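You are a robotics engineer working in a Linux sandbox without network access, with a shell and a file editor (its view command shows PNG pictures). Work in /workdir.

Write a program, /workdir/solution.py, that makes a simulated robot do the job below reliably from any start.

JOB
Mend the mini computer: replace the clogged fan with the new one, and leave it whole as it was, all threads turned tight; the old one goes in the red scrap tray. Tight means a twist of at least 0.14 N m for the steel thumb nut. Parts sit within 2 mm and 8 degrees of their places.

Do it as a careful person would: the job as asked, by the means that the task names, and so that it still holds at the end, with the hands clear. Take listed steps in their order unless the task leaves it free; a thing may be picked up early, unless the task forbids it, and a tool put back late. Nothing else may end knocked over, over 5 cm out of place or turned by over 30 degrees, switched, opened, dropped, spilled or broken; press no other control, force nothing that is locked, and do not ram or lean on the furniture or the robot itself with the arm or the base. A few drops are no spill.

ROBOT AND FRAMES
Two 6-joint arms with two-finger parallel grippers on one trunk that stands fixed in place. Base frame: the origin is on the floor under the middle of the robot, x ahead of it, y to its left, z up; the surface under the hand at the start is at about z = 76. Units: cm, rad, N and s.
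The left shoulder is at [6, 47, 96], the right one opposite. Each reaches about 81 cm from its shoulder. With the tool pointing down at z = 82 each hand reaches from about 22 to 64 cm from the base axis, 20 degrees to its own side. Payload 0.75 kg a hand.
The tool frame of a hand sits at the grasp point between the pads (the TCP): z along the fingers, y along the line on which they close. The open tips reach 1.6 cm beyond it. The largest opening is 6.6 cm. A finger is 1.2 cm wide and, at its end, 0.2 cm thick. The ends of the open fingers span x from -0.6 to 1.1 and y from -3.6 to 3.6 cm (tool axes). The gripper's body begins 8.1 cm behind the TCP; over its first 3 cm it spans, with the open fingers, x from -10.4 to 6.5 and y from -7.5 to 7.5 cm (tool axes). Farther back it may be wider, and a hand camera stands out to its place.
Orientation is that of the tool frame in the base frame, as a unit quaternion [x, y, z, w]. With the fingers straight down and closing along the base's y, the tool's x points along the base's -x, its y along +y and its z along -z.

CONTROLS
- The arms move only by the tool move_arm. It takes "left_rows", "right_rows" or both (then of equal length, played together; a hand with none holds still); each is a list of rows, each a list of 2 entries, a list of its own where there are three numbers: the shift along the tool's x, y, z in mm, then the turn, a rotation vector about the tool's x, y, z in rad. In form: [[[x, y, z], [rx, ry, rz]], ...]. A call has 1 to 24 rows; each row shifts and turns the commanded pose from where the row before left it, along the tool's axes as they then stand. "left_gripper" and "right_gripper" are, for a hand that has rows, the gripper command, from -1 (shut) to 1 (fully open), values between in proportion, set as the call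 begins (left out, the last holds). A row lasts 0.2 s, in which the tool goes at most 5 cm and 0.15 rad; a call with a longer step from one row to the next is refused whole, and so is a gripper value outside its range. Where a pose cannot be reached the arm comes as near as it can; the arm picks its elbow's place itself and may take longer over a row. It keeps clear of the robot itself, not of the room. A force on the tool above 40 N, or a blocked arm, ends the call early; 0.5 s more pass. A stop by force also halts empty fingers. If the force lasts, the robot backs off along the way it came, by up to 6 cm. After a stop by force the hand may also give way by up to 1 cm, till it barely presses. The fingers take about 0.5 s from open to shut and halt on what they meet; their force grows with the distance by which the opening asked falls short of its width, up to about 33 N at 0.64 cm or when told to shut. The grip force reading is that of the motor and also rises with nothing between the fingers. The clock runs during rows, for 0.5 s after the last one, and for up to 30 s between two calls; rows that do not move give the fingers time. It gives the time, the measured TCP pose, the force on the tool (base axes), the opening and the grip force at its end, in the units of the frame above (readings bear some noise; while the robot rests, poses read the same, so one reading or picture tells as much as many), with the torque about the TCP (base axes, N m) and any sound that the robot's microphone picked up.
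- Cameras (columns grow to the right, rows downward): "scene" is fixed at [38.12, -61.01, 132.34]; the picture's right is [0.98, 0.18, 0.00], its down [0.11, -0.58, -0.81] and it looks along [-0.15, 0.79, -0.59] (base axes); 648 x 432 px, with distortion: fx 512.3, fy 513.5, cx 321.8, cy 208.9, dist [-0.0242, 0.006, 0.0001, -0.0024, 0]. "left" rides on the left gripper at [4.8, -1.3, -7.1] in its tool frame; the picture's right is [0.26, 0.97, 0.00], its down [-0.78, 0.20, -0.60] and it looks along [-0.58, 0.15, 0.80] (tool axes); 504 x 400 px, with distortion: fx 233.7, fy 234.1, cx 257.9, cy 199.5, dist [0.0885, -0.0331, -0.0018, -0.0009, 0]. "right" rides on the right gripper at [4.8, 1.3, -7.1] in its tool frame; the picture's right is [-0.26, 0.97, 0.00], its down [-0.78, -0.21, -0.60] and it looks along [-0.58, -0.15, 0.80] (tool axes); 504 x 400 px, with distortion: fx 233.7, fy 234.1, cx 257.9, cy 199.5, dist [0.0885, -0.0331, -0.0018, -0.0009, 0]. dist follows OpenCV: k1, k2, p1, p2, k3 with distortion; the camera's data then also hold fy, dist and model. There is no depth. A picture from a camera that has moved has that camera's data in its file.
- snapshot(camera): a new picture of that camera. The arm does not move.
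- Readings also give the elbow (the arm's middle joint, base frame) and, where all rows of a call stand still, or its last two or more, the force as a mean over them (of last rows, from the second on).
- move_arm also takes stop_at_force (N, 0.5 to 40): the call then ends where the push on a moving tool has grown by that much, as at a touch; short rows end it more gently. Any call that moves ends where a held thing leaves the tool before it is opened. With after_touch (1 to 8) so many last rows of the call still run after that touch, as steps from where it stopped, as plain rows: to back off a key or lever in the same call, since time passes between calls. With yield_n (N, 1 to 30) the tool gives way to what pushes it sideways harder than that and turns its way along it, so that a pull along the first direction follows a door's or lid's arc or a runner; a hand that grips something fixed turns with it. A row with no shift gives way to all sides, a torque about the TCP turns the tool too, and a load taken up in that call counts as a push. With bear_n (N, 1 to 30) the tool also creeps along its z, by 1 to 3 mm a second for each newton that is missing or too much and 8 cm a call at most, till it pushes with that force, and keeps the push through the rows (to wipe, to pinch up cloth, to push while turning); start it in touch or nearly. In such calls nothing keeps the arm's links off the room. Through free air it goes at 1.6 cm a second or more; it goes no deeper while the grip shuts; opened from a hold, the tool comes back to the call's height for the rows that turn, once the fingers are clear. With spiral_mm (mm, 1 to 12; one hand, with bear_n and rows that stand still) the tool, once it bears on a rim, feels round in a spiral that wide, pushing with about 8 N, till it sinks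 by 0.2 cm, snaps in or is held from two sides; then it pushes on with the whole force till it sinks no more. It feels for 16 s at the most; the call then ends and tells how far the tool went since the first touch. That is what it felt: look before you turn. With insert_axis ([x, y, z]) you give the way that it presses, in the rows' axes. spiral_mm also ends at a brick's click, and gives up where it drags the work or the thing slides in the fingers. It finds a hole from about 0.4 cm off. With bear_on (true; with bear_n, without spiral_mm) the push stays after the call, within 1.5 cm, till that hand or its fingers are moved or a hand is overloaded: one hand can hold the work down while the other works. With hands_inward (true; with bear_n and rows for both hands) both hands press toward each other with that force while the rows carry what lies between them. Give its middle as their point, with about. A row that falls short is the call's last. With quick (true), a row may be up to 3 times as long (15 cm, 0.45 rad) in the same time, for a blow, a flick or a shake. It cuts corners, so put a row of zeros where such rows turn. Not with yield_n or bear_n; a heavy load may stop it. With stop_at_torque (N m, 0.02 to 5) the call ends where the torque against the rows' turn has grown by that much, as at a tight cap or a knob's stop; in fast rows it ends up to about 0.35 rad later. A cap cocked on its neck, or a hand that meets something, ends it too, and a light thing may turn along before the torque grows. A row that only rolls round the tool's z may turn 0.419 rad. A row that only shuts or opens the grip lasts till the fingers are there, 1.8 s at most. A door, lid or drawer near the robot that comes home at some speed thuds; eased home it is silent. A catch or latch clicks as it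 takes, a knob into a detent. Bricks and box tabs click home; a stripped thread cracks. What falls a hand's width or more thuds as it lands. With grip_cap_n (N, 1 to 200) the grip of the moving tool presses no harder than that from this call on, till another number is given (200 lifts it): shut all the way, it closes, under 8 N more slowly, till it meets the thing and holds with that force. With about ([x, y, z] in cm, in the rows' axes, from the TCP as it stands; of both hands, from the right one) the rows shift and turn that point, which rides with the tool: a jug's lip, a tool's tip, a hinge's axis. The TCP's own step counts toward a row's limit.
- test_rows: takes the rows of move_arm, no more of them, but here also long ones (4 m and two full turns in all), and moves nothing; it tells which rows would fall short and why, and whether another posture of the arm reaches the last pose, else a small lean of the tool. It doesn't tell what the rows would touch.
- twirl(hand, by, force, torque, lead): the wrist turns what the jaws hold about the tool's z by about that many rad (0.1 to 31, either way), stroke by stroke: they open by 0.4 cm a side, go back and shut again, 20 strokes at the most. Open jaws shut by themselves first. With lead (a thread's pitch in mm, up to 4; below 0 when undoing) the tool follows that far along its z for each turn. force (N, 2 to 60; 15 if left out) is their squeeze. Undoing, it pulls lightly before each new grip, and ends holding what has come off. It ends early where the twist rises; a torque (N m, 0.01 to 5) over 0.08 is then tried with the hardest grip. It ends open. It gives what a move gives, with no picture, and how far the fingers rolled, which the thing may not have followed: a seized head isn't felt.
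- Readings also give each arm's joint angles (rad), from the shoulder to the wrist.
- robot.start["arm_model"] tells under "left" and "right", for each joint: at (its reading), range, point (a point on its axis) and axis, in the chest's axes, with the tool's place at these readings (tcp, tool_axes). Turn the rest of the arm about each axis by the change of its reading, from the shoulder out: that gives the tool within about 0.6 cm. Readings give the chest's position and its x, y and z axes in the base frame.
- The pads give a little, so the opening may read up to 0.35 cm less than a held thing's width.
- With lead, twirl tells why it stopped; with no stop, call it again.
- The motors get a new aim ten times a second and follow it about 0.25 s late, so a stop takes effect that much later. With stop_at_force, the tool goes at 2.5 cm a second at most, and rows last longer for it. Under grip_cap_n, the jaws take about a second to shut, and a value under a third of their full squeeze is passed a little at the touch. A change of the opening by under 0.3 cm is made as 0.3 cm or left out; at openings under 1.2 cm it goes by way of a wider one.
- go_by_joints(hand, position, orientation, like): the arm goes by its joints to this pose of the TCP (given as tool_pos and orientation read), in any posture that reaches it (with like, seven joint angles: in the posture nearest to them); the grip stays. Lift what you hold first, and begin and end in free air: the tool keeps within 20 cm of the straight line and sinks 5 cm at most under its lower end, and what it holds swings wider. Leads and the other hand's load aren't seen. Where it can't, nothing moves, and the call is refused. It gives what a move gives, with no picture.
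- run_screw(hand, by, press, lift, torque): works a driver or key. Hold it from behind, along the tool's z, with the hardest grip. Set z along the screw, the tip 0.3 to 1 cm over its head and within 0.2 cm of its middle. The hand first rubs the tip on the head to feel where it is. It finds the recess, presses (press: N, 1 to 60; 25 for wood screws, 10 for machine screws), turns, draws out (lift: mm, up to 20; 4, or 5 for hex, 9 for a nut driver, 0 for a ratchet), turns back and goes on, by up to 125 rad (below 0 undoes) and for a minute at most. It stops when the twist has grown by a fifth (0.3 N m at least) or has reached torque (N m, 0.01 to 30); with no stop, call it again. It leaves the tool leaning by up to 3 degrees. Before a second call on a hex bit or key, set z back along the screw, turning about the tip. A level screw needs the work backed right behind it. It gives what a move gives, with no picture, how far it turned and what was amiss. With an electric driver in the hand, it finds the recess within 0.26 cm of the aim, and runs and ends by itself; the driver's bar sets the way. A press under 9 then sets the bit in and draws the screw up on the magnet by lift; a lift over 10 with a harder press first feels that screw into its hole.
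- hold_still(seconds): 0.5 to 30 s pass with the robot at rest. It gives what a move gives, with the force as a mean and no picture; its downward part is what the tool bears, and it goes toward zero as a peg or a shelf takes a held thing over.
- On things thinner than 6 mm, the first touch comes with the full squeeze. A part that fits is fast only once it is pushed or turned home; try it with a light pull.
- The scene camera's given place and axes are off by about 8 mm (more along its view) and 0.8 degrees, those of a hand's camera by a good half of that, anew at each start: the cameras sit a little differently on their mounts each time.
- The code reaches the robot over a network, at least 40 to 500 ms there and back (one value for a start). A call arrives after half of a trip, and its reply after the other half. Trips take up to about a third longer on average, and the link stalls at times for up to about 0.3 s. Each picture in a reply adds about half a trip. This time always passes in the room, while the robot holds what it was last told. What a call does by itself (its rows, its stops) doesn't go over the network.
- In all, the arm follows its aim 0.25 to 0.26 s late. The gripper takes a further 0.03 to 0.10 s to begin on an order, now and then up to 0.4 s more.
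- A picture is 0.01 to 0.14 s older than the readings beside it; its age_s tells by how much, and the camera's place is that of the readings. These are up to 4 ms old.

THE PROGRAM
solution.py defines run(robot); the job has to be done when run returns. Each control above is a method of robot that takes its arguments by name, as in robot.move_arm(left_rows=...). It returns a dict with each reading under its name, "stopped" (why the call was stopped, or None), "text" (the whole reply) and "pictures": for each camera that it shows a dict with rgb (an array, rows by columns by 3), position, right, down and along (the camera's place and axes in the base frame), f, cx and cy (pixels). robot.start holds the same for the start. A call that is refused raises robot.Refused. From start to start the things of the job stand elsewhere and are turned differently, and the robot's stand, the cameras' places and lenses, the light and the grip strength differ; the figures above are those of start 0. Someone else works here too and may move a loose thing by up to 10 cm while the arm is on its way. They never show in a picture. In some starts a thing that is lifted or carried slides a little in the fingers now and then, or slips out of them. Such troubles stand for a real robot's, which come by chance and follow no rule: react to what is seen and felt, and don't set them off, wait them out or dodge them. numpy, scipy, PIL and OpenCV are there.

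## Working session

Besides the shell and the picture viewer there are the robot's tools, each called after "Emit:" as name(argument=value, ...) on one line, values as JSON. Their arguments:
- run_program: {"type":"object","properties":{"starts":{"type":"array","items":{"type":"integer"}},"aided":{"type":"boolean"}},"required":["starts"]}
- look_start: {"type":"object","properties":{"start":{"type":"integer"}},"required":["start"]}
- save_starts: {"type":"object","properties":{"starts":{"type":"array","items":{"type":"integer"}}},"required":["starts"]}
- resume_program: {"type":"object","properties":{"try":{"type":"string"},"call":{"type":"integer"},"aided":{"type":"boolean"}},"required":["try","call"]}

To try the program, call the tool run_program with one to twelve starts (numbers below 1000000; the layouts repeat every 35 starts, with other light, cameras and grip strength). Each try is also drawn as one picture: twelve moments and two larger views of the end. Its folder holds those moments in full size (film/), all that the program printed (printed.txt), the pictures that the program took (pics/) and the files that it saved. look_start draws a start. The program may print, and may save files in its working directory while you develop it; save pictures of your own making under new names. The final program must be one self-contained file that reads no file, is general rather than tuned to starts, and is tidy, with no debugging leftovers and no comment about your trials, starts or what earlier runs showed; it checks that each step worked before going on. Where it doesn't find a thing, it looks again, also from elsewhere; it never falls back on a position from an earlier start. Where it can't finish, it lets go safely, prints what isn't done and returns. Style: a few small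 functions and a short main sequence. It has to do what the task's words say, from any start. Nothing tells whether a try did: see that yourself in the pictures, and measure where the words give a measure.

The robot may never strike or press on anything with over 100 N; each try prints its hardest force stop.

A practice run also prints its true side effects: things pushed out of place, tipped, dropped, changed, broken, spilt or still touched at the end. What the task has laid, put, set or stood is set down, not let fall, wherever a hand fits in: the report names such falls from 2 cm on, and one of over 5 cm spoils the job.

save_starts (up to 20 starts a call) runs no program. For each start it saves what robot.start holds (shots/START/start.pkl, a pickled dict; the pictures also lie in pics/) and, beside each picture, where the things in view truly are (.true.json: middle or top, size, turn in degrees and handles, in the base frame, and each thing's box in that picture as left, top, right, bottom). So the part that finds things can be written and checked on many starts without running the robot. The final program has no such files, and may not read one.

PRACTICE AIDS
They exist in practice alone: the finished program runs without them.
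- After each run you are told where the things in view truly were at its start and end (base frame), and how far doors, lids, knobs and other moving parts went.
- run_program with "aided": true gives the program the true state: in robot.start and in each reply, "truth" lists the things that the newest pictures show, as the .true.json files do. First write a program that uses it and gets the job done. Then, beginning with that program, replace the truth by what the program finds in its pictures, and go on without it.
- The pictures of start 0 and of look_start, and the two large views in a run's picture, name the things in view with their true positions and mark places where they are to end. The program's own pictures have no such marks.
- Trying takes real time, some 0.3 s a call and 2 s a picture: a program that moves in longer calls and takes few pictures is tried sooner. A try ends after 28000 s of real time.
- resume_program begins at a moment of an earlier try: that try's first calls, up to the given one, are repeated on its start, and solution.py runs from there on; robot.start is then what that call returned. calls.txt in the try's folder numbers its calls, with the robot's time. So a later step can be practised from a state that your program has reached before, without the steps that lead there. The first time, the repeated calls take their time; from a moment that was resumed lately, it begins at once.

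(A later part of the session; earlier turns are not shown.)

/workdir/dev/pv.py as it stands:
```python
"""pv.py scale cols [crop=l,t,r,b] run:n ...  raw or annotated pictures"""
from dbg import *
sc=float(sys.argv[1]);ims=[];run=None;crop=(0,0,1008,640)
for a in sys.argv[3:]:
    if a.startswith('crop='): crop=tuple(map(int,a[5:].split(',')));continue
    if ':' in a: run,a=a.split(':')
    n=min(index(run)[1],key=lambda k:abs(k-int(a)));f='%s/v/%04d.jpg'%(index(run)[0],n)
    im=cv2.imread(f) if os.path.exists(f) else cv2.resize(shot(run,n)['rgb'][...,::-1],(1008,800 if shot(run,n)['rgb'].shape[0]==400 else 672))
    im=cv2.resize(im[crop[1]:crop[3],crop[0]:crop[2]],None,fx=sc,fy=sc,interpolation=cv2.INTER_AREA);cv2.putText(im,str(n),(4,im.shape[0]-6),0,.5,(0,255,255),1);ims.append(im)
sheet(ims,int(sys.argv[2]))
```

```bash
cd /workdir/dev; cat src/g*.py
```

```text
# ---------------------------------------------------------------- finding and moving things

class Bench:
    """The hands, the things and the ways to find, take and put them. A part that is on the case or in a hand has no place."""

    def __init__(self, robot):
        self.robot, self.top = robot, Top()
        self.hands = [Hand(robot, side) for side in ("left", "right")]
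        self.hands[0].partner, self.hands[1].partner = self.hands[::-1]
        tilts = (0, .25, -.25, .5, -.5)
        self.case = Thing("case", SHUT_CASE, (12.2, 5.8, 4.6), PI, 1.2, tilts)
        self.lid = Thing("lid", LID, (12.2, 5.8, .8), PI, seat=[0, 0, RIM], skin=LID_SKIN)
        self.nuts = [Thing("nut", NUT, (2.1, 2.1, 1.3), 0, along=.15, seat=[end * STUD, 0, LID_TOP]) for end in (1, -1)]
        self.old_fan = Thing("old fan", OLD_FAN, (4, 4, 1), PI / 2, tilts=tilts, seat=[0, 0, SEAT], skin=BLADES, clean=False)
        self.new_fan = Thing("new fan", NEW_FAN, (4, 4, 1), PI / 2, tilts=tilts, skin=BLADES, clean=True)
        self.tray = Thing("tray", TRAY, (8.5, 10, 2.2), PI)
        self.worker = self.home = self.stand = None

    def others(self, *but):
        things = [self.case, self.lid, *self.nuts, self.old_fan, self.new_fan, self.tray]
        return [thing for thing in things if thing.place is not None and thing not in but]

    def nearest_hand(self, thing):
        return min(self.hands, key=lambda hand: norm(thing.place[:2] - hand.shoulder))

    def travel(self, hand, goal):
        """Go to a pose: straight if it is all but above or below, else up, across and down."""
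        start = hand.pose
        if norm((goal - start)[:2, 3]) > .8 or gap(start, goal)[1] > .2:
            lowest = [[0, 0, 1.6]] if hand.load is None else apply(hand.in_hand, hand.load.corners())
            way = np.linspace(start[:3, 3], goal[:3, 3], 20) * [1, 1, 0] + [0, 0, TABLE]
            near_case = self.case.place is not None and self.case.distance(way).min() < 8
            floor = TABLE + (1 if hand.load is self.case else 6 if near_case else 3.5)
            for pose in (start, goal):
                rise = floor - apply(pose, lowest)[:, 2].min()
                if rise > .2:
                    hand.settle(hand.above(pose, rise), .4)
        hand.go(goal, 2.5 if gap(hand.pose, goal)[0] > 5 else .7)

    def rest(self, hand):
        goal = on_table((25, 33 * hand.sign, 0), 18) @ grasp(0, 0)
        if gap(hand.pose, goal)[0] > 4:
            self.travel(hand, goal)

    def use(self, hand):
        self.rest(hand.partner)
        return hand

    def overlook(self, hand, place, height):
        """Take the hand to three views of a place, one after another."""
        way = place[:2] - hand.shoulder
        middle = hand.shoulder + way * min(1, 51 / norm(way))
        for turn in (0, 2.1, -2.1):
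            yaw = np.arctan2(way[1], way[0]) + turn
            self.travel(hand, on_table((*middle, yaw), height) @ grasp(0, 0) @ frame([3, 0, 0]))
            yield

    def survey(self, hand, thing):
        """Map the top round a thing anew."""
        for _ in self.overlook(hand, thing.place, 11):
            if self.search(hand, thing):
                self.top.survey(hand.view(), 30, self.others())

    def scene(self):
        for hand in self.hands:
            self.rest(hand)
        return Picture(self.robot.snapshot(camera="scene")["pictures"]["scene"])

    def views(self):
        """Wide pictures of the top, first from the scene camera and then from each hand."""
        yield self.scene()
        for hand, x in itertools.product(self.hands, (31, 42)):
            self.travel(self.use(hand), on_table((x, 9 * hand.sign, 0), 18) @ grasp(0, 0))
            yield hand.view()

    def spot(self, thing):
        """Search the whole top for a thing, in one view after another till the match is clear. Tells whether there was any."""
        spread, best = np.array([1, 1, 1.5, .03, .03, .1]), .8
        middle = np.array([43, 0, 0 if thing.place is None else thing.place[2]])
        for picture in self.views():
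            for other in self.others(thing):
                picture.hide(other.pose, other.corners() * [.9, .9, 1])
            for place in picture.scan(thing.edges, 0, middle, (24, 40, thing.period / 2)):
                pose = inv(picture.camera) @ on_table(place)
                score = (picture.fit(thing.edges, lambda x: pose @ frame(*np.split(spread * x, 2)), np.zeros(6), 3)[0]
                         + picture.contrast(thing.edges, place[None], 0, .2)[0] - picture.off_colour(thing, pose))
                if score > best:
                    best = score
                    thing.lay(place)
            if best > 1.2:
                break
        return best > .8

    def decoys(self, thing):
        """Boxes (pose, corners) of what might be taken for a thing. One that has fallen may lie in the case or the tray."""
        others = self.others(thing, *(self.case, self.tray) * thing.fallen)
        boxes = [(other.pose, other.corners() * (1 if other in self.nuts else [.7, .7, 1])) for other in others]
        if thing in self.nuts:
            boxes += [(self.case.pose @ frame(nut.seat), nut.corners()) for nut in self.nuts if nut.place is None]
            boxes += [(self.case.pose, VENTS)] * (self.lid.place is None)
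        return boxes

    def search(self, hand, thing):
        """Look for a thing all round its place; for one that has fallen, on and against the case too."""
        zones = [(thing.place, 14, thing.lie[0], 0)]
        if thing.fallen:
            zones = [(thing.place, 16, 0, 0)] + [(self.case.place, 7, height, 0) for height in (SEAT, RIM, LID_TOP) if thing is not self.case]
            zones += [(self.case.place, span, height, .5) for span, height in ((9, 1.3), (4, 3.6)) if thing is self.lid]
        return hand.look(thing, zones, self.decoys(thing))

    def find(self, hand, thing):
        """See a thing from where the hand is, else from higher up and other sides, else in wide views."""
        if self.search(hand, thing):
            return
        if hand.load is None:
            if any(self.search(hand, thing) for _ in self.overlook(hand, thing.place, 14)):
                return
            if thing not in self.nuts:
                self.spot(thing)
        thing.fallen = True
        raise Trouble(f"the {thing.name} is not where it was")

    def align(self, hand, thing, pose, within=.12):
        """Bring the tool to a pose given in a thing's frame, looking at the thing after each move."""
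        for _ in range(5):
            self.travel(hand, thing.pose @ pose)
            if not hand.look(thing):
                raise Trouble(f"the {thing.name} is out of sight")
            miss = (thing.pose @ pose - hand.pose)[:3, 3]
            if norm(miss * [1, 1, .5]) < within:
                return

    def approach(self, hand, thing, pose, above, higher=4):
        """Come over a thing, find it and stop a little above a pose given in its frame."""
        self.travel(hand, raised(thing.pose @ pose, above + higher))
        self.find(hand, thing)
        self.align(hand, thing, raised(pose, above), .2)

    def clearance(self, hand, pose, opening, *but):
        """The least gap between the hand and the things, or what may lie low on the table."""
        middles, radii = hand.spheres(pose, opening)
        return min([(middles[4:, 2] - radii[4:]).min() - TABLE - 2.4] + [(thing.distance(middles) - radii).min() for thing in self.others(*but)])

    def effort(self, hand, pose, thing, *but):
        """How awkward it is to hold a thing at a pose: tilted, cramped, or with the hand's bulk toward the back of the desk."""
        clearance = self.clearance(hand, pose, thing.size[1] + 1, thing, *but)
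        if clearance < .3 - thing.fallen or not hand.reaches(pose, raised(pose, 6)):
            return np.inf
        return 6 * norm(pose[:2, 2]) + 4 * max(0, 1.5 - clearance) - pose[0, 0]

    def room(self, thing, places):
        """How much more room than it needs a thing has at each place, with the fingers at its sides."""
        half = thing.size[:2] / 2
        spots = [complex(x, y) for x, y in itertools.product(*(np.linspace(-h, h, int(1.4 * h) + 2) for h in half))]
        spots = np.r_[spots, (half[1] + 1) * 1j ** np.arange(4)][:, None] * np.exp(1j * places[:, 2]) + places[:, :2] @ [1, 1j]
        return self.top.room(np.dstack([spots.real, spots.imag]), self.others(thing), thing).min(0) - .8

    def free_places(self, thing, cost):
        """The places where a thing has room, and their costs, which favour the roomy ones."""
        places = np.array(list(itertools.product(range(24, 58), range(-36, 37), np.arange(12) * PI / 6)), float)
        room = self.room(thing, places)
        return places[room > 0], (cost(places) - 3 * np.minimum(room, 2.5))[room > 0]

    def best_place(self, hand, thing, hold, places, costs, height=0.0, receiver=None):
        """The least cost, and its place, among the places that a hand reaches with a given hold on a thing,
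        and from where the receiver, if there is one, can take it."""
        wrist = apply(hold, [0, 0, -20])
        radii = np.abs((places[:, :2] - hand.shoulder) @ [1, 1j] + complex(*wrist[:2]) * np.exp(1j * places[:, 2]))
        order, best = [i for i in np.argsort(costs) if 24 < radii[i] < 57.5], (np.inf, None)
        for i in [order[rank] for rank in np.unique(np.geomspace(1, 9999, 150).astype(int) - 1) if rank < len(order)]:
            if costs[i] - 1 < best[0]:
                pose = on_table(places[i], height)
                cost = costs[i] + self.effort(hand, pose @ hold, thing, *[self.tray] * (height > 0))
                if receiver and cost < best[0]:
                    cost += min(self.effort(receiver, pose @ other, thing) for other in thing.grasps) + 1
                best = min(best, (cost, places[i]), key=lambda option: option[0])
        return best

    def choose(self, thing, cost, holds=None):
        """The hand and the grasp for taking a thing; cost(hand, grasp) tells what comes of each."""
        under = [other for other in self.others(thing) if other.distance(thing.pose[:3, 3]) < .1]
        in_way = np.vstack([apply(self.case.pose, POSTS)] + [apply(other.pose, other.edges[:, :3]) for other in under])
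        options = [(np.inf, None, None)]
        for hand, hold in itertools.product(self.hands, holds or thing.grasps):
            effort = self.effort(hand, thing.pose @ hold, thing, *under)
            if effort < np.inf:
                fingers = [[.4, side * (thing.size[1] / 2 + .8 + .4 * up), 1.2 - up] for side in (-1, 1) for up in (0, 1, 2)]
                cramped = max(0, 1.5 - norm(apply(thing.pose @ hold, fingers)[:, None] - in_way, axis=2).min()) if under else 0
                options.append((effort + 10 * cramped + cost(hand, hold), hand, hold))
        return min(options, key=lambda option: option[0])[1:]

    def close_on(self, hand, thing, pose):
        """Shut the fingers on a thing that is at a pose."""
        hand.grip(0)
        if abs(hand.opening - thing.size[1] + .12) > .35:
            thing.lay(place_of(pose), pose[2, 3] - TABLE, fallen=True)
            raise Trouble(f"the fingers missed the {thing.name}")
        hand.in_hand = inv(hand.pose) @ pose
        hand.in_hand[1, 3] = 0
        if thing.place is not None and not thing.fallen:
            self.top.clear(thing)
        hand.load = thing
        thing.lay(None)

    def take(self, hand, thing, hold):
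        self.use(hand).grip(thing.size[1] + 1.5)
        self.approach(hand, thing, hold, thing.size[2] + .6 - apply(hold, [0, 0, 1.6])[2])
        self.align(hand, thing, hold, .17)
        self.close_on(hand, thing, thing.pose)

    def release(self, hand, rise):
        thing, hand.load = hand.load, None
        hand.relax()
        hand.grip(thing.size[1] + .8)
        hand.lift(rise)

    def set_down(self, hand, place, height=0.0):
        thing = hand.load
        if not thing.tip:
            hand.check_load()
        self.travel(hand, on_table(place, height + .6) @ inv(hand.in_hand))
        hand.go(on_table(place, height - .25) @ inv(hand.in_hand), .3, touching=True)
        thing.lay(place_of(hand.pose @ hand.in_hand), height)
        self.release(hand, thing.size[2] + 2.5)
        if not (thing.tip or hand.look(thing)):
            thing.fallen = True
            raise Trouble(f"the {thing.name} is not where it was put")

    def park(self, hand, cost, receiver=None):
        """Set the held thing down at the free place that costs least, after a look that it is still free."""
        thing = hand.load
        for _ in range(4):
            _, place = self.best_place(hand, thing, inv(hand.in_hand), *self.free_places(thing, cost), receiver=receiver)
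            if place is None:
                self.top.forget_specks()
                continue
            self.travel(hand, on_table(place, 3.6) @ inv(hand.in_hand))
            self.top.survey(hand.view(), 24, self.others())
            if self.room(thing, place[None])[0] > -.4:
                self.top.bare &= norm(self.top.cells[..., :2] - place[:2], axis=2) > .5
                return self.set_down(hand, place)
        raise Trouble(f"there is no room for the {thing.name}")

    def put_aside(self, hand):
        """Park the held thing near the case, in easy reach and away from the front edge. The lid's way is kept apart from the nuts."""
        thing, origin = hand.load, (self.home if hand.load is self.case else self.case.place)[:2]
        nuts = [nut.place[:2] for nut in self.nuts if nut.place is not None]

        def closeness(points, ends):
            return np.maximum(10 - norm(np.linspace(origin, ends, 6).reshape(6, -1, 2) - points, axis=2).min(0), 0)

        def cost(places, parked=thing):
            spots = places[:, :2]
            far, near_edge = np.maximum([norm(spots - hand.shoulder, axis=1) - 52, 36 - spots[:, 0]], 0)
            plain = norm(spots - origin, axis=1) + 1.5 * far + .6 * near_edge
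            if parked is self.lid:
                return plain + 3 * sum(closeness(nut, spots) for nut in nuts)
            if parked not in self.nuts:
                return plain
            if self.lid.place is not None:
                return plain + 3 * closeness(spots, self.lid.place[:2])
            wanted, costs = self.free_places(self.lid, lambda places: cost(places, self.lid))
            return plain + 3 * sum(closeness(spots, wanted[best, :2]) for best in np.argsort(costs)[:1])

        self.park(hand, cost)

    def pass_on(self, thing, receiver):
        """Move a thing to where the receiver takes it more easily; with the receiver itself, if it can."""
        origin = self.case.place if thing.place is None else thing.place

        def cost(places):
            return 2 * np.maximum(norm(places[:, :2] - receiver.shoulder, axis=1) - 54, 0) + .3 * norm(places[:, :2] - origin[:2], axis=1)

        hand = next((hand for hand in self.hands if hand.load is thing), None)
        if hand is None:
            places, costs = self.free_places(thing, cost)
            hand, hold = self.choose(thing, lambda hand, hold: self.best_place(hand, thing, hold, places, costs)[0] + 30 * (hand is not receiver))
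            if hand is None:
                thing.fallen = True
                raise Trouble(f"the {thing.name} lies where no hand gets at it")
            self.take(hand, thing, hold)
        self.park(hand, cost, receiver)
```

```bash
cd /workdir/dev; python pv.py .5 3 077_start607:384 386 392 400 402 404 410 412 416; sed -n '380,416p' /workdir/runs/077_start607/calls.txt | cut -c1-150
```

```text
380 608.9 s move_arm
381 610.7 s move_arm
382 615.3 s move_arm
383 618.4 s move_arm
384 620.4 s move_arm
385 620.5 s snapshot
386 620.8 s snapshot
387 623.8 s move_arm
388 625.9 s move_arm
389 626.9 s move_arm
390 628.0 s move_arm
391 630.0 s move_arm
392 630.1 s snapshot
393 632.0 s move_arm
394 636.4 s move_arm
395 637.4 s move_arm
396 642.4 s move_arm
397 643.8 s move_arm
398 645.2 s move_arm
399 646.6 s move_arm
400 646.8 s snapshot
401 650.1 s move_arm
402 650.2 s snapshot
403 652.5 s move_arm
404 652.7 s snapshot
405 654.7 s move_arm
406 654.8 s snapshot
407 656.8 s move_arm
408 656.9 s snapshot
409 659.0 s move_arm
410 659.1 s snapshot
411 661.2 s move_arm
412 661.3 s snapshot
413 663.2 s move_arm
414 665.3 s move_arm
415 666.9 s move_arm
416 668.4 s move_arm
```

View /workdir/dev/o.png

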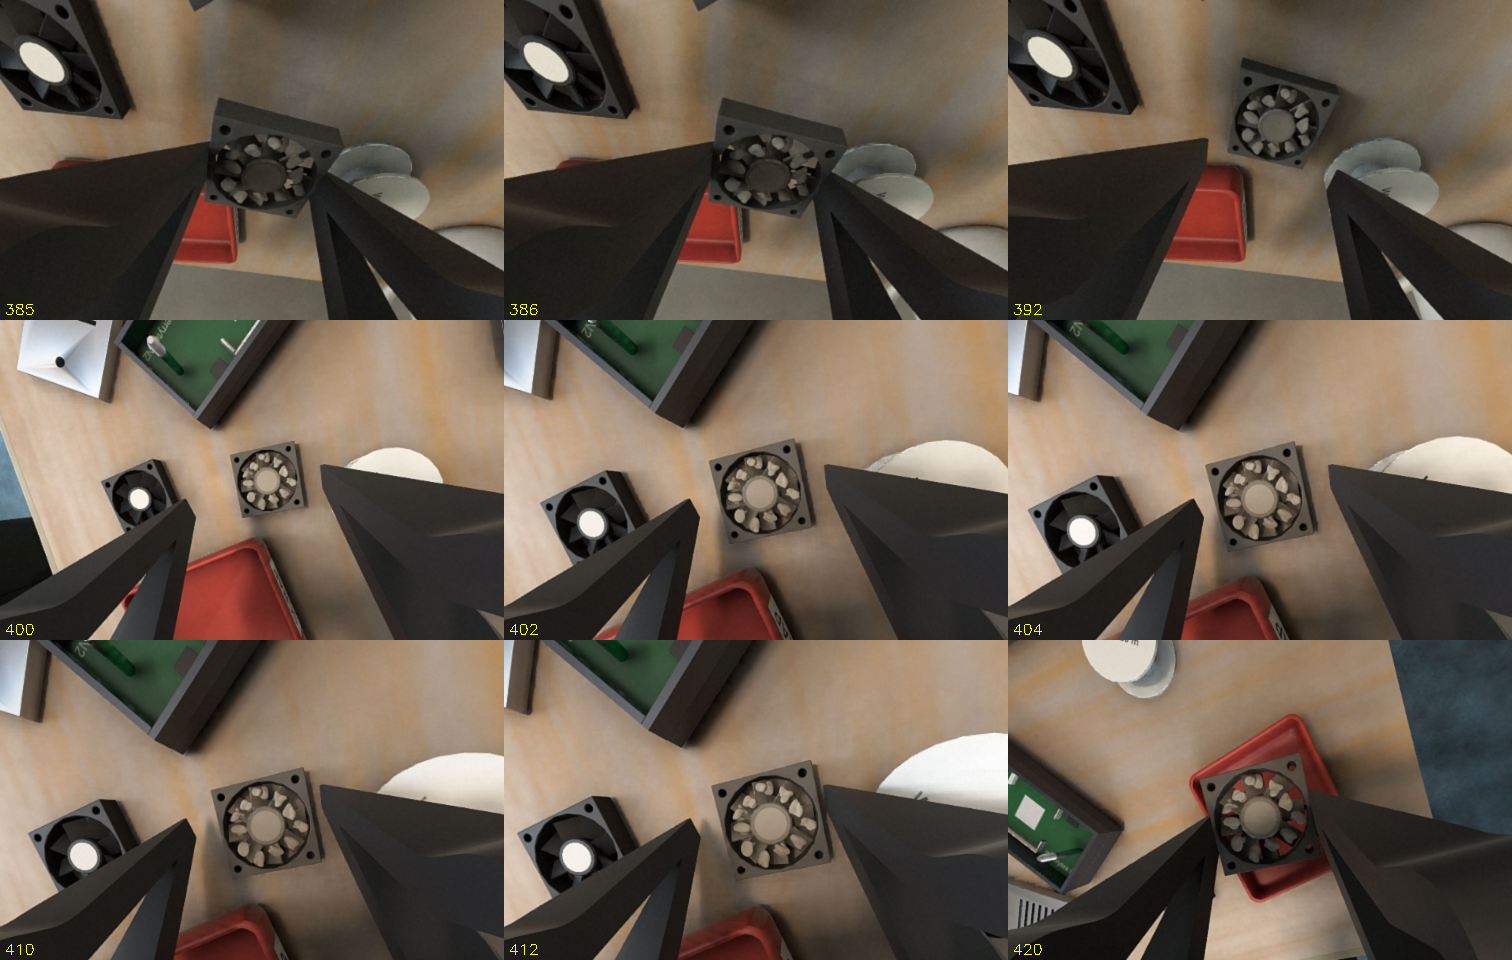

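```bash
cd /workdir/dev; cat src/f*.py; grep -n "def spheres" -A16 src/*.py
```

```text
class Top:
    """A map of where the table top is bare. Seen from the robot's side, the desk's front may pass for bare top;
    so a second map, void, keeps what does not look bare from the other side."""

    CELL, CORNER = .25, np.array([18, -48])

    def __init__(self):
        self.cells = np.dstack([*(np.indices((220, 384)) * self.CELL + self.CORNER[:, None, None]), np.full((220, 384), TABLE)])
        self.bare, self.void = np.zeros((2, 220, 384), bool)

    def survey(self, picture, reach, things):
        """Enter what a picture shows within reach of its camera, leaving out what these things hide."""
        for thing in things:
            picture.hide(thing.pose, thing.corners() * (1 + .6 / thing.size))
        points = apply(inv(picture.camera), self.cells)
        pixels = picture.project(points)
        plain = picture.read(cv2.erode(picture.plain(), np.ones((3, 3))), pixels) > 0
        seen = (picture.read(picture.hidden, pixels) == 0) & (points[..., 2] > 1) & (norm(points, axis=2) < reach)
        seen = cv2.erode(seen.astype(np.uint8), np.ones((3, 3))) > 0
        self.bare[seen] = plain[seen]
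        seen &= self.cells[..., 0] < picture.camera[0, 3]
        self.void[seen] = ~plain[seen]

    def greyness(self, picture, things):
        """By how much each cell of the bare top is greyer than all round it, as a stray nut makes it."""
        for thing in things:
            picture.hide(thing.pose, thing.corners())
        points = apply(inv(picture.camera), self.cells + [0, 0, 1.4])
        pixels = picture.project(points)
        red, _, blue = picture.image.transpose(2, 0, 1)
        grey = cv2.GaussianBlur(picture.read((blue - red) / (picture.image.mean(2) + .1) * (1 - picture.hidden), pixels), (0, 0), 1)
        around = cv2.dilate(grey, cv2.circle(np.zeros((15, 15), np.uint8), (7, 7), 7, 1))
        bare = cv2.morphologyEx(self.bare.astype(np.uint8), cv2.MORPH_CLOSE, np.ones((13, 13)))
        return (grey - around) * bare * (picture.read(picture.hidden, pixels) == 0) * (points[..., 2] > 1) * (norm(points, axis=2) < 34)

    def bare_share(self, place, radius):
        return self.bare[norm(self.cells[..., :2] - place[:2], axis=2) < radius].sum() * (self.CELL / radius) ** 2 / PI

    def forget_specks(self):
        self.bare = cv2.morphologyEx(np.uint8(self.bare), cv2.MORPH_CLOSE, np.ones((4, 4))) > 0

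    def distance(self, thing):
        return thing.distance(self.cells + [0, 0, thing.lie[0]])

    def adjoining(self, bare, things):
        """The connected part of a map that adjoins these things most."""
        beside = np.any([self.distance(thing) < 4 for thing in things], 0)
        parts = cv2.connectedComponents(np.pad(bare[1:-1, 1:-1], 1).astype(np.uint8), connectivity=4)[1]
        return parts == np.bincount(parts[beside & (parts > 0)], minlength=2)[1:].argmax() + 1

    def inland(self, thing):
        """A map of the distance to the top's edge, which is taken to be the hull of the bare part round a thing."""
        away = norm(self.cells[..., :2] - thing.place[:2], axis=2)
        part = np.uint8(self.adjoining(self.bare, [thing]) & ~self.void & (away < 22) | (away == away.min()))
        return self.depth(cv2.fillConvexPoly(0 * part, cv2.convexHull(cv2.findNonZero(part)), 1))

    def depth(self, part):
        return cv2.distanceTransform(np.uint8(part), cv2.DIST_L2, 5) * self.CELL

    def at(self, values, points):
        return Picture.read(values, (points[..., 1::-1] - self.CORNER[::-1]) / self.CELL)

    def under(self, thing, margin=1.2):
        return (self.distance(thing) < margin) & (self.inland(thing) > .5)

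    def clear(self, thing, margin=1.2):
        self.bare |= self.under(thing, margin)

    def room(self, points, things, lifted):
        """How far points are from anything or the top's edge, counting these things in and the lifted one out."""
        bare = self.bare | (lifted.place is not None and self.under(lifted))
        for thing in things:
            bare &= self.distance(thing) > .1
        return self.at(self.depth(self.adjoining(bare, things)), points)

src/d_arm.py:177:    def spheres(self, pose, opening):
src/d_arm.py-178-        """Middles and radii of balls that cover the hand; the first four are the fingers."""
src/d_arm.py-179-        balls = [(.4, s * (opening / 2 + out), z, r) for s in (-1, 1) for out, z, r in ((.4, -.3, .9), (1.1, -3.5, 1.7))]
src/d_arm.py-180-        balls += [(0, y, -10, 3) for y in (-5, 0, 5)] + [(0, 0, z, 3.5) for z in (-14, -19)]
src/d_arm.py-181-        balls = np.array(balls + [(-8.2, 0, -10.2, 2.9), (5.3, -1.3 * self.sign, -8, 1.8)])
src/d_arm.py-182-        return apply(pose, balls[:, :3]), balls[:, 3]
src/d_arm.py-183-
src/d_arm.py-184-
```

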